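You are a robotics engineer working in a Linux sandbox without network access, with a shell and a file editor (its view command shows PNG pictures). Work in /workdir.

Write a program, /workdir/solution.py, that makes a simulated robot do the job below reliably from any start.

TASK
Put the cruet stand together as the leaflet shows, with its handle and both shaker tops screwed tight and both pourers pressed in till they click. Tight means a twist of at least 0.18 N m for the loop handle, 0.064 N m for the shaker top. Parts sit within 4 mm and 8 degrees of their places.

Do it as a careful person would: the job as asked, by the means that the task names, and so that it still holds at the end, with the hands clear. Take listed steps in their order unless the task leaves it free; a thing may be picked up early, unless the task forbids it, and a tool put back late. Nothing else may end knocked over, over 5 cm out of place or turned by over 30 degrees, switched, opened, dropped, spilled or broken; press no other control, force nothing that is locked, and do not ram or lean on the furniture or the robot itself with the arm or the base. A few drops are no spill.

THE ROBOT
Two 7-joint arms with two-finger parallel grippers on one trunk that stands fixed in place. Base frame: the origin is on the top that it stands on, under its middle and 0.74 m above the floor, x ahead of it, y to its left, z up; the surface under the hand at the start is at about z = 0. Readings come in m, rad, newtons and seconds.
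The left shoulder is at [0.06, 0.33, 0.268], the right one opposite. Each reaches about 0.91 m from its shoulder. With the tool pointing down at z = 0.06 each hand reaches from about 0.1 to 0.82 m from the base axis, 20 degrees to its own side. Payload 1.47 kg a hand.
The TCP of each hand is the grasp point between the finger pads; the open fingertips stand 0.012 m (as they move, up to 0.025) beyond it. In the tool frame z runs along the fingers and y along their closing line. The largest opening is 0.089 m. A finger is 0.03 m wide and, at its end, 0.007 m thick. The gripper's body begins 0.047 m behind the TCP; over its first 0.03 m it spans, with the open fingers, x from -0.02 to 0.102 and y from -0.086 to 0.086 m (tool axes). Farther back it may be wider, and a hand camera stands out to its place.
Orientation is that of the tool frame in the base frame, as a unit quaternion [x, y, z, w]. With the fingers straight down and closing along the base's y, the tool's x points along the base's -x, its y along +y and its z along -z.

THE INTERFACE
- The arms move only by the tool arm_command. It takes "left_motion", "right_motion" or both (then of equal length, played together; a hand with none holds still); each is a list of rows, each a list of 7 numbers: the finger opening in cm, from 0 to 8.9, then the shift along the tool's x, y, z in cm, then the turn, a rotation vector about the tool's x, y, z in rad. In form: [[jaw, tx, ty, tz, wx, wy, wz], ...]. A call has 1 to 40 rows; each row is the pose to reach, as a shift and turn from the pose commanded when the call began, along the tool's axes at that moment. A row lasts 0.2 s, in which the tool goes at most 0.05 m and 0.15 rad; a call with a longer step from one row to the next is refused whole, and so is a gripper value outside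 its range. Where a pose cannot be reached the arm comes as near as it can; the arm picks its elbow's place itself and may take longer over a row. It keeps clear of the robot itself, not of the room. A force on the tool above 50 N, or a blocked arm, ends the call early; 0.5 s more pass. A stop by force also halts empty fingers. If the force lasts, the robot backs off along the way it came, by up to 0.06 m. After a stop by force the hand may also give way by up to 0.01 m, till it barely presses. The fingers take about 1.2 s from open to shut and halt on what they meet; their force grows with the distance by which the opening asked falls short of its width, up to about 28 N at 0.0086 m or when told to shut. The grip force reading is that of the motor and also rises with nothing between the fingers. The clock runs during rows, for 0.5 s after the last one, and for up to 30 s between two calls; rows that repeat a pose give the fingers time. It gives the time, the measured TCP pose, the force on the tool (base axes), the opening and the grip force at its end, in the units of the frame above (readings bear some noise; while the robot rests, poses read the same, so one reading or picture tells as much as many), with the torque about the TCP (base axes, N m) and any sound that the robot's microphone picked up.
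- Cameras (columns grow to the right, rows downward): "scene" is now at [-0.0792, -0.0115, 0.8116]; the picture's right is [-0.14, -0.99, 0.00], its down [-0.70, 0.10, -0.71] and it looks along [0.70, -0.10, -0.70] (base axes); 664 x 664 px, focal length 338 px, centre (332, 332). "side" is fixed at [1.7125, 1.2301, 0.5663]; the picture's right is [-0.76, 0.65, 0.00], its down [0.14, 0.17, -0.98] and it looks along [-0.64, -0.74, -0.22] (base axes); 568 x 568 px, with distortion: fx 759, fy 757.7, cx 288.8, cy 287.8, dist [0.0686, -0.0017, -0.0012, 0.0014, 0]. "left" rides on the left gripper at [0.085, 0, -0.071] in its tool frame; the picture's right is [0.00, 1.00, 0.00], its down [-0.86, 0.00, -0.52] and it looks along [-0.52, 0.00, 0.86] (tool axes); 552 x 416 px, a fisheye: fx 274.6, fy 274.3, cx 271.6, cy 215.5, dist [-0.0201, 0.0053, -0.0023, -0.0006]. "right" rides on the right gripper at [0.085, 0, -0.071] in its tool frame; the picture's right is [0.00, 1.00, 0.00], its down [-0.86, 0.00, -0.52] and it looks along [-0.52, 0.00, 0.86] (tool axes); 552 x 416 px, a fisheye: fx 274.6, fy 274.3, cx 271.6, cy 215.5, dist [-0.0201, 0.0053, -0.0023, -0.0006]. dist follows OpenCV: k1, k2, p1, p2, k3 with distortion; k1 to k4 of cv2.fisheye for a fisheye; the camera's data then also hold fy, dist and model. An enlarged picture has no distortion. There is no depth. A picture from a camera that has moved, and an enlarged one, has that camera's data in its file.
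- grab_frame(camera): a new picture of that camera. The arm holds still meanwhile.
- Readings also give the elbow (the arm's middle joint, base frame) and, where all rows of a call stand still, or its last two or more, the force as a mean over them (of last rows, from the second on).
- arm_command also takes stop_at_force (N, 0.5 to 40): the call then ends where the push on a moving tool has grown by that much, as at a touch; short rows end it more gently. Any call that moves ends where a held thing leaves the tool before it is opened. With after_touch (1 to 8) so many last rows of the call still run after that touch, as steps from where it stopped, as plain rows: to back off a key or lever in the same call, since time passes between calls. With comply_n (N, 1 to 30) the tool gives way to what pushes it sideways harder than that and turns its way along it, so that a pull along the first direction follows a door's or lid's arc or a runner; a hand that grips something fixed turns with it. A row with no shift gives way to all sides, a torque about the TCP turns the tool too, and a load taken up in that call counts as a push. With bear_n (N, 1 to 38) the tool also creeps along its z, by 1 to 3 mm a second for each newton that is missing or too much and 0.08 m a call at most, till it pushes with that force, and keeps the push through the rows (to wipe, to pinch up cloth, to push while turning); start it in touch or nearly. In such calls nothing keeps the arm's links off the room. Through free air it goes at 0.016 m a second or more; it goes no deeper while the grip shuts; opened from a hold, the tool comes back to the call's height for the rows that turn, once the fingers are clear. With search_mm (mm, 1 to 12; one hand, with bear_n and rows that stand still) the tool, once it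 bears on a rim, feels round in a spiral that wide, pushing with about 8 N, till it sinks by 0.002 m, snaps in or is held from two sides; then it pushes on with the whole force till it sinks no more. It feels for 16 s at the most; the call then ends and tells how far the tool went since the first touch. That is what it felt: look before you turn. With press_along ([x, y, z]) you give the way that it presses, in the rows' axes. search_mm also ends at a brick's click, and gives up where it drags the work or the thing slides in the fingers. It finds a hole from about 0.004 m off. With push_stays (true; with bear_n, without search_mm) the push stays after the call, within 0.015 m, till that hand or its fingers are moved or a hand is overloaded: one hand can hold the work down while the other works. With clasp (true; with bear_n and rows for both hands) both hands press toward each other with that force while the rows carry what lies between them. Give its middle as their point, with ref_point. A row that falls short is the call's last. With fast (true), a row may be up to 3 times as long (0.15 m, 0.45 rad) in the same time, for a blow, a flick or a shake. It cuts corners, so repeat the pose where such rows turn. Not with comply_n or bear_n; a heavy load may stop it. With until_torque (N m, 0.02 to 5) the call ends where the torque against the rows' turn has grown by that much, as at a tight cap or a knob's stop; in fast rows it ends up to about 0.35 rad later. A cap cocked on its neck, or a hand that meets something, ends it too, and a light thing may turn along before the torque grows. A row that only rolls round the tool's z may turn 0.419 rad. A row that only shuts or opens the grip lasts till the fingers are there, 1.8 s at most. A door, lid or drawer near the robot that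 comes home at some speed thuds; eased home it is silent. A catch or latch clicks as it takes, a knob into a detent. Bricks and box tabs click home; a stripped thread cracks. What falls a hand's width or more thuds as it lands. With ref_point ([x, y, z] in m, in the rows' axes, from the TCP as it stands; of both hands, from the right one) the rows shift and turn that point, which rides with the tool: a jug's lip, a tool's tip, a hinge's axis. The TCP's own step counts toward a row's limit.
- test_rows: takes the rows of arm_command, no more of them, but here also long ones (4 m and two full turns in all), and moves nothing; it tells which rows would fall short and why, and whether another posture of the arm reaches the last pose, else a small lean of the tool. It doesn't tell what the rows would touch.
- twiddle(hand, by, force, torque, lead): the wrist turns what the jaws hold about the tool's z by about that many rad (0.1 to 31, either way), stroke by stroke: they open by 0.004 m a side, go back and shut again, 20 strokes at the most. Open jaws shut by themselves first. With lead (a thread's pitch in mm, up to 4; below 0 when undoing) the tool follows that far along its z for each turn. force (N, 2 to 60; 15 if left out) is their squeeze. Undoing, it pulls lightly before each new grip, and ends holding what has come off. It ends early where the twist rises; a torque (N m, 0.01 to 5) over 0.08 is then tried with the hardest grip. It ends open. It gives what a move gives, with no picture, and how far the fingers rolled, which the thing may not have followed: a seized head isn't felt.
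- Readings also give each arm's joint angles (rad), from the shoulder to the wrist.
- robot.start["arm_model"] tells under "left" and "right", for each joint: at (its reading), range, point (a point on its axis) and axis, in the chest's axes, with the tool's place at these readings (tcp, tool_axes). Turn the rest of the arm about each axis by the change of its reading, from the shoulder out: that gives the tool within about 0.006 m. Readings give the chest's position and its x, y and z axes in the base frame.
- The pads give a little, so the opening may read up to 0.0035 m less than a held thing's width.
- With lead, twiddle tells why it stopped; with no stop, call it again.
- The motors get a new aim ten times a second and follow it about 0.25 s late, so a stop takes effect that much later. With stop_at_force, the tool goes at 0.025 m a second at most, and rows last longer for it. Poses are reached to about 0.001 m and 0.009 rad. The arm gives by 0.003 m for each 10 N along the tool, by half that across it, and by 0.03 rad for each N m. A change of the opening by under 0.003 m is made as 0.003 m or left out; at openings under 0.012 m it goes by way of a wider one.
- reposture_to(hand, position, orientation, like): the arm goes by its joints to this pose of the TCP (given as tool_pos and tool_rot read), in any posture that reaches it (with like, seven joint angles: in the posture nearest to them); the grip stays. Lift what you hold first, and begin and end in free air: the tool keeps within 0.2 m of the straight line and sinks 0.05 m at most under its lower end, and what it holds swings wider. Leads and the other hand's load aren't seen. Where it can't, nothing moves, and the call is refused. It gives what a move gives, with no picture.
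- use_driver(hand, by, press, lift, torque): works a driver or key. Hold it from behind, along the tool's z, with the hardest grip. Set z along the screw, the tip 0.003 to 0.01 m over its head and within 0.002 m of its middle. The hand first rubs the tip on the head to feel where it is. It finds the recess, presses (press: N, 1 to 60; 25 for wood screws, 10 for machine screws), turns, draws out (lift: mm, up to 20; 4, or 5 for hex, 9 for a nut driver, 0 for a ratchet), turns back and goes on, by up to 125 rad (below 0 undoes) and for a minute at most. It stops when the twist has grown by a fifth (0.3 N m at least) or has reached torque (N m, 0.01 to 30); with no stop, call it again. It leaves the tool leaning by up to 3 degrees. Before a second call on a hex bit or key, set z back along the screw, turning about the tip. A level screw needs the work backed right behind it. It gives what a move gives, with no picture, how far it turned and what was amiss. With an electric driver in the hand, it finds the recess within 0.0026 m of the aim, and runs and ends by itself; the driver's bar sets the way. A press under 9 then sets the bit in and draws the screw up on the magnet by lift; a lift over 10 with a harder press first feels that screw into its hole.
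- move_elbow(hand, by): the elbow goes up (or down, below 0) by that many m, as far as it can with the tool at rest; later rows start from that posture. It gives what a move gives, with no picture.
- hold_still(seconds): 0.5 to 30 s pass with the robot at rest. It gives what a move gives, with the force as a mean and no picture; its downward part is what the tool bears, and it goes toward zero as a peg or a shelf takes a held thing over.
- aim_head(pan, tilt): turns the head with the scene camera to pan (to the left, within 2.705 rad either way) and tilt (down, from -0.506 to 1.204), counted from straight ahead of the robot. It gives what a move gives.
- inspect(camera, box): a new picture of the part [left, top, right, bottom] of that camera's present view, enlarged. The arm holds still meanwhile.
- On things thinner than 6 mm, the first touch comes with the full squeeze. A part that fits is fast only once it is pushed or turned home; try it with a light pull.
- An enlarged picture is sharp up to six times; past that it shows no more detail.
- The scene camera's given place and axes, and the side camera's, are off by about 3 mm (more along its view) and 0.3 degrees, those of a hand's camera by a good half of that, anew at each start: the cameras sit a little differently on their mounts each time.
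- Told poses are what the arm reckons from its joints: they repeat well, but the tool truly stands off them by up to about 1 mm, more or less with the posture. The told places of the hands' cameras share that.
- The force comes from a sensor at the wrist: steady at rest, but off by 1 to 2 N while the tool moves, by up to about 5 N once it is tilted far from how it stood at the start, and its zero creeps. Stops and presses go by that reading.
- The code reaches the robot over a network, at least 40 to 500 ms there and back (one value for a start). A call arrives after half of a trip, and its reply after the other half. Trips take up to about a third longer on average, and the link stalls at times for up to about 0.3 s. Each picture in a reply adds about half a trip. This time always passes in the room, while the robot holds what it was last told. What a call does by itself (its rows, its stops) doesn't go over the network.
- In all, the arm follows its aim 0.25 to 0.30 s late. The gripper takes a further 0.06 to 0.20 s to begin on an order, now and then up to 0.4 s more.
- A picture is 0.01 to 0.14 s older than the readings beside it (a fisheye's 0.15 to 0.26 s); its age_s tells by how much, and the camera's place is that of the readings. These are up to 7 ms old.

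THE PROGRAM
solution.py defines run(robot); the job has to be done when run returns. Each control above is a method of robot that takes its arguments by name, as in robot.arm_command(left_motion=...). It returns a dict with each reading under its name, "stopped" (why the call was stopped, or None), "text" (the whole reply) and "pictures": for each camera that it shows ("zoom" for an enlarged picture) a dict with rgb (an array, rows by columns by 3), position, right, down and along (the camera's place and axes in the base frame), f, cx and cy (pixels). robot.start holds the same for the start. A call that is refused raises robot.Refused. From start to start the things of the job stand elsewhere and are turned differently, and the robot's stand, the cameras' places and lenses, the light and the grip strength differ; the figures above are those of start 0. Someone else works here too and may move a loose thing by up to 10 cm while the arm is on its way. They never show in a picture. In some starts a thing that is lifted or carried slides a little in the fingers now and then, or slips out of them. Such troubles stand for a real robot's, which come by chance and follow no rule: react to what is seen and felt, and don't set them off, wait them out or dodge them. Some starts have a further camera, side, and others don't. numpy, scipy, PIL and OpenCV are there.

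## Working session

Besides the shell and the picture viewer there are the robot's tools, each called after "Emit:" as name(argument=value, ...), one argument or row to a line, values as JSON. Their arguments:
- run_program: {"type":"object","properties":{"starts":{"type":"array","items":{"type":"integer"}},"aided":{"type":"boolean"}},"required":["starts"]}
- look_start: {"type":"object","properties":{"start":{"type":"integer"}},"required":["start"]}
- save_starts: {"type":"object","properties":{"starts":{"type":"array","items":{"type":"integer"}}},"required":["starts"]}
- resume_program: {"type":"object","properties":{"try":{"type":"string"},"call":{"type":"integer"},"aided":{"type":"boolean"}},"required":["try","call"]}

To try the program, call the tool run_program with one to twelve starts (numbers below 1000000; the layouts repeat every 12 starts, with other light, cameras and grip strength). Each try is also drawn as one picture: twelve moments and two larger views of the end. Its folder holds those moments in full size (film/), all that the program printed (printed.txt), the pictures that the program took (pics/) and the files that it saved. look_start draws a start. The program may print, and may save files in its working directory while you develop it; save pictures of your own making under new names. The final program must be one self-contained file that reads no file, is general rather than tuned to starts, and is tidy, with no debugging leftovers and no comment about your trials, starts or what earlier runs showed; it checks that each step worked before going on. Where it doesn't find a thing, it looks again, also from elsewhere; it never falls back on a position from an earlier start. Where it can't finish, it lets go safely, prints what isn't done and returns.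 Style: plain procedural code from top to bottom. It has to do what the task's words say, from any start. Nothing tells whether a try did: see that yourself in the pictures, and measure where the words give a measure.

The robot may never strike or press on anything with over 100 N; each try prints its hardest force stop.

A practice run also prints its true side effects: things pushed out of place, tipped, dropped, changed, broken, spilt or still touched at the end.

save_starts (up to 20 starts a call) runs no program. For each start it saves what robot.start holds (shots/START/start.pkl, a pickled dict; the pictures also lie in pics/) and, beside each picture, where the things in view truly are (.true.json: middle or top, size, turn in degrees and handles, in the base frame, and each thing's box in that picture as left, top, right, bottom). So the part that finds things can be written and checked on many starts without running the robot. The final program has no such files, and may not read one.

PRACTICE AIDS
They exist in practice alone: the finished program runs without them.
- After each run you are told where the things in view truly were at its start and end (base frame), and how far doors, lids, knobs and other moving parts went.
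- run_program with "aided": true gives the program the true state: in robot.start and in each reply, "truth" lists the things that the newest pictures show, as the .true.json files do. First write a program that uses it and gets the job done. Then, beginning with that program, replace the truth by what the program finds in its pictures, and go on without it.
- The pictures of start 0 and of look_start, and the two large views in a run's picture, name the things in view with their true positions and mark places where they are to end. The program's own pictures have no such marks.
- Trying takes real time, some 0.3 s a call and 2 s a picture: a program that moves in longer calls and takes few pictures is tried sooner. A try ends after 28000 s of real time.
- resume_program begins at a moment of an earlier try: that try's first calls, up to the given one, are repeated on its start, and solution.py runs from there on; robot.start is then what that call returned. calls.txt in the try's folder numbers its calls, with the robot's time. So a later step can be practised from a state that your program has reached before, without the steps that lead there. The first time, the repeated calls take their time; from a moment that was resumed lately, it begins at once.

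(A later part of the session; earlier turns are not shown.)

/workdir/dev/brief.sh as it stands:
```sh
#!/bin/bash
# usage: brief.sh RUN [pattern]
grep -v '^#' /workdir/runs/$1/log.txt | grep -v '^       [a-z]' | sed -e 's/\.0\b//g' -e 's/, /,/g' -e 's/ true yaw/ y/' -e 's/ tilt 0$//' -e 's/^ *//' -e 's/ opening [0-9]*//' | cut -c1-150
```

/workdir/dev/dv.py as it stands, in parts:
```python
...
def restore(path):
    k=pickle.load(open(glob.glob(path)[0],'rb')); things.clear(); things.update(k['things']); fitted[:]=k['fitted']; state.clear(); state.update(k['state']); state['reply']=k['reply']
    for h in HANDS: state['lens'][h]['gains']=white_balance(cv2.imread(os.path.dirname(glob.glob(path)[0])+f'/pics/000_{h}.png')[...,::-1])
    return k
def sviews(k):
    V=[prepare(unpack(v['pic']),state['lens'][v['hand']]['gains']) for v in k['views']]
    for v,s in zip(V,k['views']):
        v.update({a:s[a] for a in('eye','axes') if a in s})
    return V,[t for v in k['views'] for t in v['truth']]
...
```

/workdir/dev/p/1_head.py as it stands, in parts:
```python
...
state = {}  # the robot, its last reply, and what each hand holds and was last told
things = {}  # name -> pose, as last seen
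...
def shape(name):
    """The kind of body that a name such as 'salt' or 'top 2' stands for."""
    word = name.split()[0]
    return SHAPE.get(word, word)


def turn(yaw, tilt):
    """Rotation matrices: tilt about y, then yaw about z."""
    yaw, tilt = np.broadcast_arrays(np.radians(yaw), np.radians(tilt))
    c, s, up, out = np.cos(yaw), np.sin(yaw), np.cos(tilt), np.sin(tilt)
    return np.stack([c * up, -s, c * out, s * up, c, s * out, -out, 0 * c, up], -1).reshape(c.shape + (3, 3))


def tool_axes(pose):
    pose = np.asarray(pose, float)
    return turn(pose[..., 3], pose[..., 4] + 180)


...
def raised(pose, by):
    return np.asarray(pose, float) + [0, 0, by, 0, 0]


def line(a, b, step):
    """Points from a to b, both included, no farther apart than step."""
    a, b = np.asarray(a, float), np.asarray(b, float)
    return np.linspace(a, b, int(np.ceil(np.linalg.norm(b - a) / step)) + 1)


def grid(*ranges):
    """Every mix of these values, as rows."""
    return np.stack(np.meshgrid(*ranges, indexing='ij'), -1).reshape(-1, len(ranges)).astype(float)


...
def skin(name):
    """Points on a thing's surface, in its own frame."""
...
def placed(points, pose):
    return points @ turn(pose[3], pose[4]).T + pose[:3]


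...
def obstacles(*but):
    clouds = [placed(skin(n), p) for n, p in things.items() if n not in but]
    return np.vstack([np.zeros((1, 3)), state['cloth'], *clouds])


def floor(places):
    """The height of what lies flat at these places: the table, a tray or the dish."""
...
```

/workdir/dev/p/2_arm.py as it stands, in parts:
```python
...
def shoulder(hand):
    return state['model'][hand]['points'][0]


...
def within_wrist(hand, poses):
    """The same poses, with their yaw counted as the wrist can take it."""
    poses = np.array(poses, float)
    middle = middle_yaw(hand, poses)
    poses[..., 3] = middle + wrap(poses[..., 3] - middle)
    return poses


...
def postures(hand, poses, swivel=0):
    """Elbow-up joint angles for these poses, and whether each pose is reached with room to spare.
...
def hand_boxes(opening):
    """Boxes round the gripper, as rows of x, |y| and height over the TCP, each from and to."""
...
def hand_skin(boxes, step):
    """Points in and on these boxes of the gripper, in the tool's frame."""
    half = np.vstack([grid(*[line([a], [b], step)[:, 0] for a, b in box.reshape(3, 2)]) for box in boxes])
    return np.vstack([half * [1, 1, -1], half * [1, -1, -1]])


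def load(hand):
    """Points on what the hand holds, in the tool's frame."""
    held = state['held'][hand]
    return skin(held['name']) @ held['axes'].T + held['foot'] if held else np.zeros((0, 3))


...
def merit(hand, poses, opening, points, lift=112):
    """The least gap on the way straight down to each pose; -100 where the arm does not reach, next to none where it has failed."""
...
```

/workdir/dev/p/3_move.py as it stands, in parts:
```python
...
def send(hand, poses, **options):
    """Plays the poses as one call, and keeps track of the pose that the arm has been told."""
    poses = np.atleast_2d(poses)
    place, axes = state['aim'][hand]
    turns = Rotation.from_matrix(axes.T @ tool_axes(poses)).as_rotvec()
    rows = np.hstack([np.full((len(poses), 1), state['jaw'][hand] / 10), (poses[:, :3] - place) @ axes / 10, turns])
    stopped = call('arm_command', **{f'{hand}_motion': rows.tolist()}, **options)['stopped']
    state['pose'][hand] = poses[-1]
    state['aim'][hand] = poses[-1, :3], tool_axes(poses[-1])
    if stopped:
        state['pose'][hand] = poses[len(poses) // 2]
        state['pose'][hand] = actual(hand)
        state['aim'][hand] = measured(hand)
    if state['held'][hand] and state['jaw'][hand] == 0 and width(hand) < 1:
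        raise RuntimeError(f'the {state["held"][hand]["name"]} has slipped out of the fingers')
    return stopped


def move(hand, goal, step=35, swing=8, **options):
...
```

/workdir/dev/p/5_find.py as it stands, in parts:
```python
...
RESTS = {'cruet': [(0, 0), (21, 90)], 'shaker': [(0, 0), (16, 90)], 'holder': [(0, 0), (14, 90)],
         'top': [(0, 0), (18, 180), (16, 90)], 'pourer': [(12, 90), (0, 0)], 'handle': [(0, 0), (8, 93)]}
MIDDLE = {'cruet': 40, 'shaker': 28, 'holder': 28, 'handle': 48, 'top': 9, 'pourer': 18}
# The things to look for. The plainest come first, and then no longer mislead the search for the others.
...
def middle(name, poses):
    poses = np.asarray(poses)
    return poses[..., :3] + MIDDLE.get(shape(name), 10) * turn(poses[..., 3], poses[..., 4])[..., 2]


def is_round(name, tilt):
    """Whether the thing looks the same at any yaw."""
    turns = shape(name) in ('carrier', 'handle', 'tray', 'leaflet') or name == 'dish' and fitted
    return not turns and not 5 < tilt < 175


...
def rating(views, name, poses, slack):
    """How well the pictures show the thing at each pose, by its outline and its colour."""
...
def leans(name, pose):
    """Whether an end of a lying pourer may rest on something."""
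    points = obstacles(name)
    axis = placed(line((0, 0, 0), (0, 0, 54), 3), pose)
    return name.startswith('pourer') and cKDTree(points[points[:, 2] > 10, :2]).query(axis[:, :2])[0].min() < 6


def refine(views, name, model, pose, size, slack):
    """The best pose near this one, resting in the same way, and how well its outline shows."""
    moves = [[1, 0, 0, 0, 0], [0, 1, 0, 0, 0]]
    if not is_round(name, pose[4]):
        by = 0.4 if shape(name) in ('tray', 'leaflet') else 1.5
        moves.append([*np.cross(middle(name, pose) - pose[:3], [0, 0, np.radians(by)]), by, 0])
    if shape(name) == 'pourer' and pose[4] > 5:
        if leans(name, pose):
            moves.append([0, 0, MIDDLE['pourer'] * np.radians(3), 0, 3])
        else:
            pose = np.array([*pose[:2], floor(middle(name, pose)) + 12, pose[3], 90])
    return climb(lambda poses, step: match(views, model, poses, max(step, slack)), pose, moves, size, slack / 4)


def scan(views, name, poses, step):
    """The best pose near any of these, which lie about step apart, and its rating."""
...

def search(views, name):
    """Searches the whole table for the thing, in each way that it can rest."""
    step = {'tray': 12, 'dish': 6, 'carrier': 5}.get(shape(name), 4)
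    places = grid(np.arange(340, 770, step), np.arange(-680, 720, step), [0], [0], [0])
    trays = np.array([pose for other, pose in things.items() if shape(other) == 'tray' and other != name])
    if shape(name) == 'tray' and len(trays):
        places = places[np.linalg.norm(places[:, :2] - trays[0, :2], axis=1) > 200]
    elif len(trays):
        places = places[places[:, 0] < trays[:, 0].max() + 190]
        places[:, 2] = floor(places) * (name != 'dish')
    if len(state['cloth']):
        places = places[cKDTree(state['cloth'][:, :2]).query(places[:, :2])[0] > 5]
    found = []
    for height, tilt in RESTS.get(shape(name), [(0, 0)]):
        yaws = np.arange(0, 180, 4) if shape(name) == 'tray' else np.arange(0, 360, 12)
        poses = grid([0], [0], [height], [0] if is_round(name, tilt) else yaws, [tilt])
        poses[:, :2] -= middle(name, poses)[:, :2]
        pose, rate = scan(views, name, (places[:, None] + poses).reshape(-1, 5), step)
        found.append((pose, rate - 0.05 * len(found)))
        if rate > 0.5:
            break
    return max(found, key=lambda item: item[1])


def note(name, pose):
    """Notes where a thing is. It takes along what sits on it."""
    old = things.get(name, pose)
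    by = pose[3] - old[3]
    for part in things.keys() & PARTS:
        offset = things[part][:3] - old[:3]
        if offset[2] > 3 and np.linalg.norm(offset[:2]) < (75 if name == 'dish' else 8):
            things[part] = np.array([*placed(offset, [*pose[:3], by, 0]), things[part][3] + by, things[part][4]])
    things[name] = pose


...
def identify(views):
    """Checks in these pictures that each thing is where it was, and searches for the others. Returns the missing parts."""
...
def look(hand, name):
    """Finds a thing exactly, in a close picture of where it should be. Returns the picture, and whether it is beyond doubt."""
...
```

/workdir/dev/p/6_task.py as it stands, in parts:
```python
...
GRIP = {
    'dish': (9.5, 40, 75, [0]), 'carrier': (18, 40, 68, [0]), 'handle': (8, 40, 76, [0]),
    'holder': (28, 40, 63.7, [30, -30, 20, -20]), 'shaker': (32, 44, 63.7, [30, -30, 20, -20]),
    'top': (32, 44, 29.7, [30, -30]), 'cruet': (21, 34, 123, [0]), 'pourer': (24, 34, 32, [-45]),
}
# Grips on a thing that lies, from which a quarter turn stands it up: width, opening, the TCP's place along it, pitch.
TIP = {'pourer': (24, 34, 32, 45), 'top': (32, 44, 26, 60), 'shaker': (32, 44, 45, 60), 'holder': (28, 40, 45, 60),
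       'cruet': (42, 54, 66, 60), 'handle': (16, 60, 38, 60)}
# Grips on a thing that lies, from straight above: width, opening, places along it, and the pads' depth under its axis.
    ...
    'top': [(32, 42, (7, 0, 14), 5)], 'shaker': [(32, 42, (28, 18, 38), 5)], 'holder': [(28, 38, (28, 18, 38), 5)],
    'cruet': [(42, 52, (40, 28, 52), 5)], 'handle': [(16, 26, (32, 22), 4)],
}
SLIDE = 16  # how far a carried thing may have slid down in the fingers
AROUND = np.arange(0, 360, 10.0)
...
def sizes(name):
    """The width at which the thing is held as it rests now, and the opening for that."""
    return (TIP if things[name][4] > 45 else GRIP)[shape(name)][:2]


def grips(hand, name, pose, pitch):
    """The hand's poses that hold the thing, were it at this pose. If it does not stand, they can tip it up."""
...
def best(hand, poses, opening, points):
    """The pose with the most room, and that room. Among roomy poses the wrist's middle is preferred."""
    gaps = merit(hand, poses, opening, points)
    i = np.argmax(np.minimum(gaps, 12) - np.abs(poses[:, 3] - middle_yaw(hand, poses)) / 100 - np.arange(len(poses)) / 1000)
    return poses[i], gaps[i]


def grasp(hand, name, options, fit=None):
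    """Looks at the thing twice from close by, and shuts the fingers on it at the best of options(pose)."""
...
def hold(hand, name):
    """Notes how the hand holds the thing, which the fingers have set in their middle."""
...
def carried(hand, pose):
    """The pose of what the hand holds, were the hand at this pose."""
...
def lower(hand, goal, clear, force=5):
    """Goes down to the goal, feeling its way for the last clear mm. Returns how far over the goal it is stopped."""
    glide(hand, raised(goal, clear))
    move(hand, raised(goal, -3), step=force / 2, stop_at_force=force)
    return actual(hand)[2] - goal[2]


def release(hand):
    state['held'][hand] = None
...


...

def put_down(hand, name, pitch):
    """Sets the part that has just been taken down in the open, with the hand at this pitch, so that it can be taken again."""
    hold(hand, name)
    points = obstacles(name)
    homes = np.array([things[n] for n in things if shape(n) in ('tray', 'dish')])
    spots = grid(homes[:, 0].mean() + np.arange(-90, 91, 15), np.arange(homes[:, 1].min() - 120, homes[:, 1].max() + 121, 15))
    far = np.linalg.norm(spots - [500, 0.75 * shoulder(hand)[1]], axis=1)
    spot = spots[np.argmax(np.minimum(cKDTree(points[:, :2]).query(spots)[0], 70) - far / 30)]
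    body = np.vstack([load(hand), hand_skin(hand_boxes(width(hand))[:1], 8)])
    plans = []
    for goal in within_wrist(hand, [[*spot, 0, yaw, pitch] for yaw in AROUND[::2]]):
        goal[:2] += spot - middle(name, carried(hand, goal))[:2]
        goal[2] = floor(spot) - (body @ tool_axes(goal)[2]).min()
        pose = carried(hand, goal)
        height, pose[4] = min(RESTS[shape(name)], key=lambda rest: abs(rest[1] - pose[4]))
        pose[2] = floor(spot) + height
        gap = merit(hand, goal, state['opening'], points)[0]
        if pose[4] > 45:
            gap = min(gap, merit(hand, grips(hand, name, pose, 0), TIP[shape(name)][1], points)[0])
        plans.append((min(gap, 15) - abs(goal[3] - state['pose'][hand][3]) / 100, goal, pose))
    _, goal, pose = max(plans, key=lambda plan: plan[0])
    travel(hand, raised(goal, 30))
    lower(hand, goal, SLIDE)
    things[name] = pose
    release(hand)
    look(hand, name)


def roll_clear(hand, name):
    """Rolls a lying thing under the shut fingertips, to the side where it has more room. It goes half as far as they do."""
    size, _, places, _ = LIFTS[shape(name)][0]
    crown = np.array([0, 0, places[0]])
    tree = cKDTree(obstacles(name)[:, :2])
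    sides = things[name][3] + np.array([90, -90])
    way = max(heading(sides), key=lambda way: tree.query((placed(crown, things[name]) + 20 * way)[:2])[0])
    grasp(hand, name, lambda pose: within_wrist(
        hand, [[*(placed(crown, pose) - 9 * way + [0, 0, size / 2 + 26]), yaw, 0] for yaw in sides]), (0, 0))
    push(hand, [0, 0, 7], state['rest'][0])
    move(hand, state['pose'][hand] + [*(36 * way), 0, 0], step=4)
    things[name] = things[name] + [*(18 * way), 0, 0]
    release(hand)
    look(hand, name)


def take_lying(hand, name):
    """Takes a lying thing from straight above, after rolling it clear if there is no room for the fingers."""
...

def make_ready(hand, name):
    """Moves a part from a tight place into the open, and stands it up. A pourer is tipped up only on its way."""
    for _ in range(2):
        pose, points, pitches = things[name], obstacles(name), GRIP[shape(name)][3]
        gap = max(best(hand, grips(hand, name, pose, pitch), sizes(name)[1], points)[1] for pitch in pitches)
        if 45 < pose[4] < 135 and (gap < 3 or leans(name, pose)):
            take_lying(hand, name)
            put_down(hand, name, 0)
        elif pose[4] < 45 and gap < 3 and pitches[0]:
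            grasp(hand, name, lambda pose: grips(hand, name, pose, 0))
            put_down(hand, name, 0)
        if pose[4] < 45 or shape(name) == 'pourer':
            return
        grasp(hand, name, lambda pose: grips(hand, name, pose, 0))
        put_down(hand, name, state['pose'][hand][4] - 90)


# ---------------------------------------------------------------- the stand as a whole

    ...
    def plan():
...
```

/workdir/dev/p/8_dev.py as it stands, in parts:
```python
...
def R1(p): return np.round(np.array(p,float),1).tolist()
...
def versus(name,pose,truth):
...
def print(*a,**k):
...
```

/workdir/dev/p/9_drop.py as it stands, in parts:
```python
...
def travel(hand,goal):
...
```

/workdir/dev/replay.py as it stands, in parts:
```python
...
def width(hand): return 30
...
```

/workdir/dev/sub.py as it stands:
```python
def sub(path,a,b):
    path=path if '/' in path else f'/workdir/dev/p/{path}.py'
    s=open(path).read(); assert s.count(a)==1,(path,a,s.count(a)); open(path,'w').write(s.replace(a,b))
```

View /tmp/m.png

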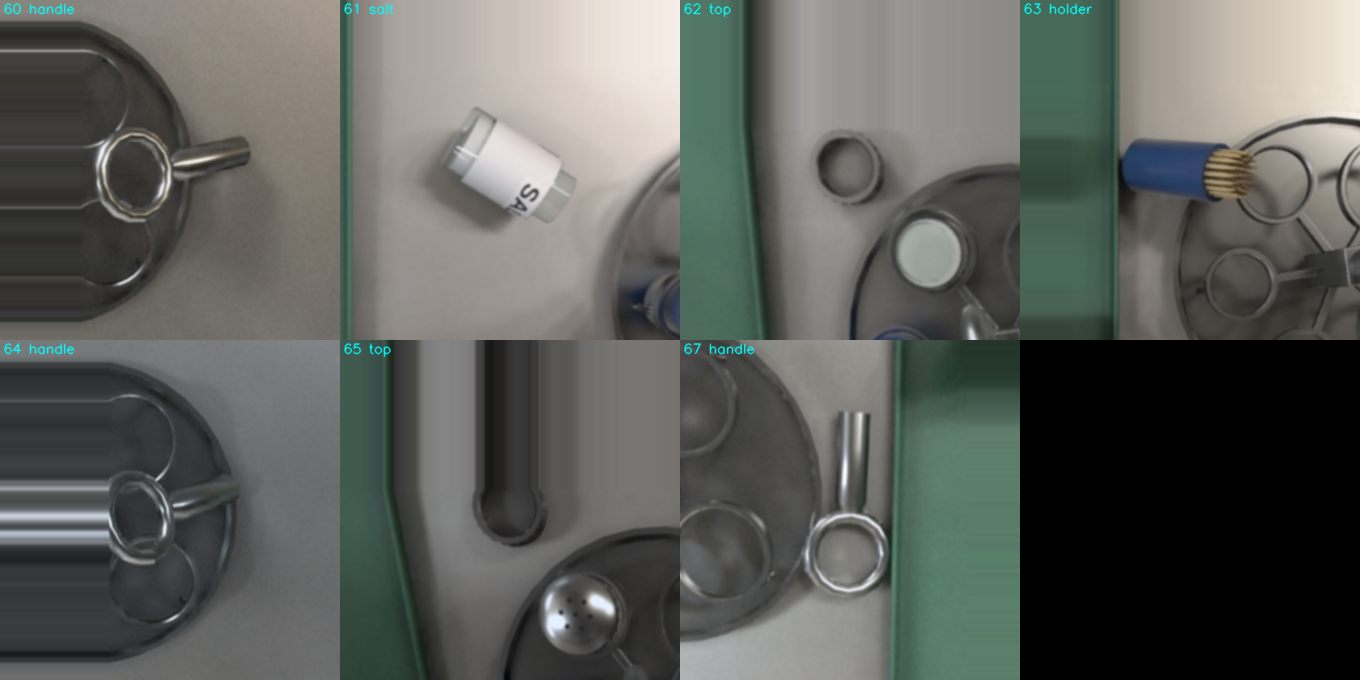

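```bash
cd /workdir; bash dev/brief.sh 045_start61 | sed -n '/DROP salt/,$p' | head -24; bash dev/brief.sh 045_start67 | sed -n '/DROP handle/,$p' | head -24; cat > /tmp/u.py <<'E'
exec(open('/workdir/dev/dv.py').read())
k=restore('runs/045_start61/s076.pkl')
for pitch,end in ((60,-30),(50,-40),(45,-45)):
  for x,y in ((400,200),(500,200),(600,200),(680,200),(500,0),(600,0)):
    P=within_wrist('left',[[x,y,28,a,pitch] for a in AROUND]); Q=P.copy(); Q[:,4]=end; Q[:,2]=45
    g=lambda P:postures('left',P)[1]&postures('left',raised(P,98))[1]
    print(pitch,x,y,''.join('#' if a else '.' for a in g(P)),''.join('#' if a else '.' for a in g(Q)))
E
python3 /tmp/u.py
```

```text
DROP salt 0.41 [557.9,264.5,35.8,180,0.1]
!! Mishap: the salt was dropped.
search salt 0.66
SURVEY s056 missing [] 15 s
GRASP left [346.6,114,35.3,129.4,0] gap 40
LOOK k057 salt [357.5,100.3,16,128.1,90] rate 0.54 moved 0.5 ERR [0.7,-0.7,0] y -142 tilt 90
LOOK k058 salt [357.6,100.1,16,128.2,90] rate 0.54 moved 0.2 ERR [0.7,-0.9,0] y -142 tilt 90
LOWER short -0.2 aside [-0.9,1.2]
LOOK k059 salt [572.3,235.6,16,-120,90] rate 0.52 moved 3 ERR [0.1,0.2,0] y -30 tilt 90
GRASP left [549.8,196.6,26.5,240,60] gap 0
LOOK k060 salt [572.3,235.4,16,-120.2,90] rate 0.55 moved 0.2 ERR [-0.1,0.1,0] y -30 tilt 90
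!! Mishap: there is no room to take the salt.
SURVEY s061 missing [] 2 s
GRASP left [563.2,220.1,35.3,240.2,0] gap 32
LOOK k062 salt [572.2,235.7,16,-120,90] rate 0.55 moved 0.1 ERR [-0.1,0.3,0] y -30 tilt 90
LOOK k063 salt [572.2,235.5,16,-120,90] rate 0.55 moved 0.2 ERR [-0.1,0.1,0] y -30 tilt 90
LOWER short -0.2 aside [0,1]
LOOK k064 salt [448.9,233.8,16,-120,90] rate 0.53 moved 0.3 ERR [0.6,0.3,0] y -30 tilt 90
GRASP left [426.4,194.8,26.5,240,60] gap -100
LOOK k065 salt [449,233.5,16,-120,90] rate 0.53 moved 0.3 ERR [0.7,0.1,0] y -30 tilt 90
!! Mishap: there is no room to take the salt.
SURVEY s066 missing [] 2 s
GRASP left [439.7,217.6,35.3,238.9,0] gap 35.3
LOOK k067 salt [448.9,233.9,16,-120,90] rate 0.53 moved 0.9 ERR [0.6,0.5,0] y -30 tilt 90
DROP handle 0.91 [500.4,36.3,105.6,-57.6,0.2]
!! Mishap: the handle was dropped.
search handle 0.52
SURVEY s023 missing [] 13 s
GRASP left [416,604.5,76,130.5,0] gap 15.5
LOOK k024 handle [421.5,596,0,261,0] rate 0.19 moved 10.1 ERR [-71.7,595.2,-8.3] y -95 tilt 88
!! Mishap: the handle is not where it should be.
search handle 0.51
SURVEY s025 missing [] 29 s
GRASP right [504.1,-56.9,40.3,-93,0] gap 0
LOOK k026 handle [534.6,-50.9,8,175.5,93] rate 0.55 moved 2.2 ERR [-2.1,-0.1,-4.5] y -95 tilt 88
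!! Mishap: there is no room to take the handle.
SURVEY s027 missing [] 2 s
GRASP right [503.4,-56.4,40.3,-93,0] gap 0
LOOK k028 handle [535.1,-50.6,8,175.7,93] rate 0.55 moved 1.6 ERR [-1.7,0,-4.5] y -95 tilt 88
!! Mishap: there is no room to take the handle.
SURVEY s029 missing [] 2 s
GRASP right [504.1,-56.2,40.3,-91.7,0] gap 0
LOOK k030 handle [534.8,-50.4,8,175.9,93] rate 0.56 moved 2.7 ERR [-2,0,-4.5] y -95 tilt 88
!! Mishap: there is no room to take the handle.
SURVEY s031 missing [] 2 s
GRASP right [504.1,-56.7,40.3,-93.8,0] gap 0
LOOK k032 handle [535,-50.7,8,175.9,93] rate 0.57 moved 1.8 ERR [-1.8,-0.2,-4.5] y -95 tilt 88
!! Mishap: there is no room to take the handle.
60 400 200 .................................... ..############################......
60 500 200 ...########............########..... ...############################.....
60 600 200 .....#######..........#######....... ....###########################.....
60 680 200 ........####..........#####......... ...########.............########....
60 500 0 ...#######..........#######......... .###########################........
60 600 0 ......####..........#####........... .########.............########......
50 400 200 .................................... ...###########################......
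50 500 200 ...#########..........########...... ..#############################.....
50 600 200 ....########..........########...... ....#########........#########......
50 680 200 .......#####..........######........ ....######...............######.....
50 500 0 ..########..........########........ ..#########.......##########........
50 600 0 .....#####..........######.......... ..######...............######.......
45 400 200 ......######.........######......... ...###########################......
45 500 200 ...##########........#########...... .###############################....
45 600 200 ....########..........#########..... ....#########.........########......
45 680 200 .......#####..........######........ ....######...............######.....
45 500 0 .#########..........#########....... ..########.........#########........
45 600 0 .....#####..........######.......... ..######...............######.......
```

```bash
cd /workdir; cp -r dev/p dev/old8; cat > /tmp/e.py <<'E'
exec(open('/workdir/dev/sub.py').read())
sub('3_move',"""    if state['held'][hand] and state['jaw'][hand] == 0 and width(hand) < 1:
        raise RuntimeError(f'the {state["held"][hand]["name"]} has slipped out of the fingers')
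""","""    if state['held'][hand] and state['jaw'][hand] == 0 and width(hand) < 1:
        name = state['held'][hand]['name']
        things[name][:2] = state['pose'][hand][:2]
        raise RuntimeError(f'the {name} has slipped out of the fingers')
""")
sub('5_find',"'top': [(0, 0), (18, 180), (16, 90)]","'top': [(0, 0), (16, 90), (18, 180)]")
sub('5_find',"""MIDDLE = {""","""# The ways in which a fallen thing may lean on others, as (height of its lowest point, tilt).
LEANS = np.vstack([grid([0, 9], [30, 45, 60, 75, 105, 120, 135]), grid([33], [75, 90, 105])])
MIDDLE = {""")
sub('5_find','''    """Whether an end of a lying pourer may rest on something."""
    points = obstacles(name)
    axis = placed(line((0, 0, 0), (0, 0, 54), 3), pose)
    return name.startswith('pourer') and cKDTree(points[points[:, 2] > 10, :2]).query(axis[:, :2])[0].min() < 6
''','''    """Whether a thing that does not stand lies across something."""
    if not 5 < pose[4] < 175:
        return False
    points = obstacles(name)
    axis = placed(line((0, 0, 0), (0, 0, skin(name)[:, 2].max()), 3), pose)
    return cKDTree(points[points[:, 2] > 10, :2]).query(axis[:, :2])[0].min() < 6
''')
sub('5_find','''    if shape(name) == 'pourer' and pose[4] > 5:
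        if leans(name, pose):
            moves.append([0, 0, MIDDLE['pourer'] * np.radians(3), 0, 3])
        else:
            pose = np.array([*pose[:2], floor(middle(name, pose)) + 12, pose[3], 90])
''','''    if leans(name, pose):
        moves.append([*(-MIDDLE[shape(name)] * np.radians(3) * turn(*pose[3:])[:, 0]), 0, 3])
    elif 5 < pose[4] < 175:
        height, tilt = min(RESTS[shape(name)], key=lambda rest: abs(rest[1] - 90))
        pose = np.array([*pose[:2], floor(middle(name, pose)) + height, pose[3], tilt])
''')
old=open('/workdir/dev/p/5_find.py').read()
a=old.index("def search(views, name):"); b=old.index("def note(name, pose):")
sub('5_find',old[a:b],'''def search_among(views, name, places, rests, step):
    """The best pose of the thing at any of these places, resting in any of these ways, and its rating."""
    yaws = np.arange(0, 180, 4) if shape(name) == 'tray' else np.arange(0, 360, 12)
    poses = np.vstack([grid([0], [0], [height], [0] if is_round(name, tilt) else yaws, [tilt]) for height, tilt in rests])
    poses[:, :2] -= middle(name, poses)[:, :2]
    return scan(views, name, (places[:, None] + poses).reshape(-1, 5), step) if len(places) else (None, 0)


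def search(views, name):
    """Searches for the thing in each way that it can rest: round where it was last, then on the whole table."""
    step = {'tray': 12, 'dish': 6, 'carrier': 5}.get(shape(name), 4)
    places = grid(np.arange(340, 770, step), np.arange(-680, 720, step), [0], [0], [0])
    trays = np.array([pose for other, pose in things.items() if shape(other) == 'tray' and other != name])
    if shape(name) == 'tray' and len(trays):
        places = places[np.linalg.norm(places[:, :2] - trays[0, :2], axis=1) > 200]
    elif len(trays):
        places = places[places[:, 0] < trays[:, 0].max() + 190]
        places[:, 2] = floor(places) * (name != 'dish')
    if len(state['cloth']):
        places = places[cKDTree(state['cloth'][:, :2]).query(places[:, :2])[0] > 5]
    rests, found = RESTS.get(shape(name), [(0, 0)]), []
    if name in things and shape(name) in RESTS:
        near = places[np.linalg.norm(places[:, :2] - things[name][:2], axis=1) < 130]
        found = [search_among(views, name, near, [rest], step) for rest in rests]
        beside = near[cKDTree(obstacles(name)[:, :2]).query(near[:, :2])[0] < 25]
        leaning = [(base - (skin(name) @ turn(0, tilt)[2]).min(), tilt) for base, tilt in LEANS]
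        pose, rate = search_among(views, name, beside, leaning, step)
        found.append((pose, rate - 0.05))
    handicap = 0.1 * bool(found)
    for rest in rests:
        if not any(rate > 0.5 - handicap for _, rate in found):
            pose, rate = search_among(views, name, places, [rest], step)
            found.append((pose, rate - handicap - 0.05 * (rest != rests[0])))
    return max(found, key=lambda item: item[1])


''')
sub('6_task',"""TIP = {'pourer': (24, 34, 32, 45), 'top': (32, 44, 26, 60), 'shaker': (32, 44, 45, 60), 'holder': (28, 40, 45, 60),
       'cruet': (42, 54, 66, 60), 'handle': (16, 60, 38, 60)}""","""TIP = {'pourer': (24, 34, 32, 45), 'top': (32, 44, 26, 60), 'shaker': (32, 44, 48, 45), 'holder': (28, 40, 48, 45),
       'cruet': (42, 54, 66, 45), 'handle': (16, 60, 40, 48)}""")
sub('6_task',"'handle': [(16, 26, (32, 22), 4)],","'handle': [(16, 26, (24, 12), 4), (49, 60, (71.5,), 3)],")
old=open('/workdir/dev/p/6_task.py').read()
a=old.index("def put_down(hand, name, pitch):"); b=old.index("def roll_clear(")
sub('6_task',old[a:b],'''def open_spots(hand, points):
    """A few places that are well clear of these points and handy for the hand, the best one first."""
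    homes = np.array([things[n] for n in things if shape(n) in ('tray', 'dish')])
    spots = grid(homes[:, 0].mean() + np.arange(-90, 121, 15), np.arange(homes[:, 1].min() - 120, homes[:, 1].max() + 121, 15))
    far = np.linalg.norm(spots - [500, 0.75 * shoulder(hand)[1]], axis=1)
    rates = np.minimum(cKDTree(points[:, :2]).query(spots)[0], 70) - far / 30
    chosen = []
    for _ in range(10):
        chosen.append(spots[np.argmax(rates)])
        rates[np.linalg.norm(spots - chosen[-1], axis=1) < 50] = -np.inf
    return chosen


def put_down(hand, name):
    """Sets the part that has just been taken down in the open, turned as far toward its usual rest as the wrist allows."""
    hold(hand, name)
    pitches = np.arange(-45, 61)
    tilts = np.array([carried(hand, np.array([0, 0, 0, 0, pitch]))[4] for pitch in pitches])
    height, tilt = min(RESTS[shape(name)], key=lambda rest: max(np.abs(tilts - rest[1]).min(), 3))
    pitch = pitches[np.argmin(np.abs(tilts - tilt))]
    points = obstacles(name)
    body = np.vstack([load(hand), hand_skin(hand_boxes(width(hand))[:1], 8)])
    plans = []
    for spot in open_spots(hand, points):
        for goal in within_wrist(hand, [[*spot, 0, yaw, pitch] for yaw in AROUND[::2]]):
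            goal[:2] += spot - middle(name, carried(hand, goal))[:2]
            goal[2] = floor(spot) - (body @ tool_axes(goal)[2]).min()
            pose = np.array([*carried(hand, goal)[:2], floor(spot) + height, carried(hand, goal)[3], tilt])
            gap = merit(hand, goal, state['opening'], points)[0]
            if tilt > 45 and gap > 0:  # it has to be taken again
                gap = min(gap, merit(hand, grips(hand, name, pose, 0), TIP[shape(name)][1], points).max())
            plans.append((min(gap, 15) - abs(goal[3] - state['pose'][hand][3]) / 100, gap, goal, pose))
        _, gap, goal, pose = max(plans, key=lambda plan: plan[0])
        if gap > 6:
            break
    if gap < 0.5:
        raise RuntimeError(f'there is no room to put the {name} down')
    travel(hand, raised(goal, 30))
    lower(hand, goal, SLIDE)
    things[name] = pose
    release(hand)
    look(hand, name)


''')
a=old.index("def make_ready(hand, name):"); b=old.index("# ---------------------------------------------------------------- the stand as a whole")
sub('6_task',old[a:b],'''def make_ready(hand, name):
    """Moves a part from a tight place into the open, and stands it up. A pourer is tipped up only on its way."""
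    for moves in range(3):
        pose, points, pitches = things[name], obstacles(name), GRIP[shape(name)][3]
        gap = max(best(hand, grips(hand, name, pose, pitch), sizes(name)[1], points)[1] for pitch in pitches)
        tight = gap < 3 and not moves
        if leans(name, pose) or tight and not is_round(name, pose[4]) and pose[4] > 5:
            take_lying(hand, name)
        elif tight and pitches[0]:
            grasp(hand, name, lambda pose: grips(hand, name, np.array([*pose[:2], floor(pose), 0, 0]), 0))
        elif pose[4] > 45 and shape(name) != 'pourer':
            grasp(hand, name, lambda pose: grips(hand, name, pose, 0))
        else:
            return
        put_down(hand, name)


''')
E
python3 /tmp/e.py; cat > /tmp/u.py <<'E'
exec(open('/workdir/dev/dv.py').read())
s,nm=sys.argv[1].split(':'); 
L=open(f'runs/045_start{s}/log.txt').read()
import re
i=L.rindex('DROP '+nm) if 'DROP '+nm in L else L.index('left the tool')-150
xy=eval(re.search(r'\[.*?\]',L[i:]).group(0))[:2] if s!='60' else [505,-122]
f=f'runs/045_start{s}/'+re.search(r'SURVEY (s\d+)',L[i:]).group(1)+'.pkl'
k=restore(f); V,T=sviews(k); things[nm][:2]=xy
_s=search_among
def search_among(views,name,places,rests,step):
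    t=time.process_time(); p,r=_s(views,name,places,rests,step); print(s,name,len(places),len(rests),p is not None and R1(p),round(r,2),round(time.process_time()-t),p is not None and versus(name,p,T)); return p,r
print(identify(V))
E
for a in 60:handle 63:holder 64:handle 67:handle 61:salt '62:top 1'; do echo "$a"; done | OMP_NUM_THREADS=1 OPENBLAS_NUM_THREADS=1 timeout 570 xargs -d '\n' -P 2 -n 1 python3 /tmp/u.py
```

```text
63 holder 3312 1 [676.2, 63.5, 4.0, 0.0, 0.0] 0.08 1 ERR [121.9, 80.0, -5.8] true yaw 100 tilt 47
63 holder 3312 1 [557.5, 38.6, 7.0, 259.1, 75.8] 0.25 3 ERR [1.3, -1.8, -17.6] true yaw 100 tilt 47
63 holder 2273 17 [556.3, 32.4, 10.4, 255.0, 46.5] 0.36 28 ERR [-0.1, 0.6, 0.8] true yaw 100 tilt 47
63 holder 32517 1 [540.5, -584.8, 4.0, 0.0, 0.0] 0.43 1 ERR [-13.8, -568.3, -5.8] true yaw 100 tilt 47
63 holder 32517 1 [355.1, -586.8, 15.4, 289.1, 84.8] 0.41 12 ERR [-183.8, -626.8, -14.5] true yaw 100 tilt 47
63 socket 3 32517 1 [398.8, 57.2, 4.0, 0.0, 0.0] 0.23 1 
[]
60 handle 3320 1 [513.2, -174.0, 0.0, -1.9, 0.0] 0.28 3 ERR [-32.6, -44.5, -6.6] true yaw -168 tilt 58
60 handle 3320 1 [514.3, -184.8, -4.8, 100.1, 70.5] 0.29 3 ERR [0.3, -2.2, -20.8] true yaw -168 tilt 58
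60 handle 1946 17 [513.9, -180.7, 4.0, 99.8, 63.0] 0.33 23 ERR [0.7, -0.5, -6.2] true yaw -168 tilt 58
60 handle 32093 1 [365.2, -556.5, 4.0, 108.0, 0.0] 0.38 12 ERR [-180.6, -427.0, -2.6] true yaw -168 tilt 58
60 handle 32093 1 [389.1, 213.2, 17.0, 76.5, 99.0] 0.33 14 ERR [-105.8, 397.3, -22.5] true yaw -168 tilt 58
['handle']
67 handle 3317 1 [435.0, -70.8, 4.0, 267.8, 0.0] 0.24 2 ERR [-58.2, -71.5, -4.3] true yaw -95 tilt 88
67 handle 3317 1 [536.3, -50.0, 8.0, 176.2, 93.0] 0.57 3 ERR [-0.5, 0.2, -4.5] true yaw -95 tilt 88
67 handle 2655 17 [497.5, 7.5, 38.1, 237.0, 117.8] 0.57 26 ERR [-14.6, 18.9, 5.8] true yaw -95 tilt 88
[]
64 handle 3317 1 [512.0, -156.0, 0.0, 175.5, 0.0] 0.27 2 ERR [-28.2, -44.4, -11.3] true yaw -161 tilt 47
64 handle 3317 1 [526.5, -88.3, 24.7, 243.8, 105.8] 0.17 3 ERR [-1.0, -6.8, -32.4] true yaw -161 tilt 47
64 handle 1605 17 [517.9, -164.9, 17.0, 103.5, 54.0] 0.23 16 ERR [1.8, -4.2, 1.2] true yaw -161 tilt 47
64 handle 32168 1 [364.5, -557.0, 4.0, 108.8, 0.0] 0.44 11 ERR [-175.7, -445.4, -7.3] true yaw -161 tilt 47
64 handle 32168 1 [473.0, 305.4, 12.6, 201.0, 93.8] 0.33 15 ERR [-78.7, 411.3, -34.5] true yaw -161 tilt 47
[]
62 top 1 3315 1 [583.0, -3.8, 0.0, 0.0, 0.0] 0.63 1 ERR [1.0, 0.2, -18.0] true yaw 169 tilt 180
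62 top 1 3315 1 [593.2, 7.6, 16.0, 214.5, 90.0] 0.3 3 ERR [3.8, 6.5, 7.0] true yaw 169 tilt 180
62 top 1 3315 1 [582.2, -3.8, 18.0, 0.0, 180.0] 0.76 1 ERR [0.2, 0.2, 0.0] true yaw 169 tilt 180
62 top 1 1769 17 [592.2, 9.1, 16.0, 215.6, 90.0] 0.31 14 ERR [2.8, 7.9, 7.0] true yaw 169 tilt 180
[]
61 salt 3316 1 [464.5, 274.5, 0.0, 0.0, 0.0] 0.11 1 ERR [102.5, 130.7, -16.0] true yaw -142 tilt 90
61 salt 3316 1 [454.0, 238.4, 16.0, 88.5, 90.0] 0.33 3 ERR [116.8, 143.9, 0.0] true yaw -142 tilt 90
61 salt 1229 17 [582.4, 238.9, 49.0, 90.4, 90.0] 0.32 12 ERR [244.2, 144.4, 33.0] true yaw -142 tilt 90
61 salt 30537 1 [416.2, 634.5, 0.0, 0.0, 0.0] 0.18 1 ERR [54.2, 490.7, -16.0] true yaw -142 tilt 90
61 salt 30537 1 [358.0, 100.1, 16.0, 129.4, 90.0] 0.71 14 ERR [0.7, -1.3, 0.0] true yaw -142 tilt 90
[]
```

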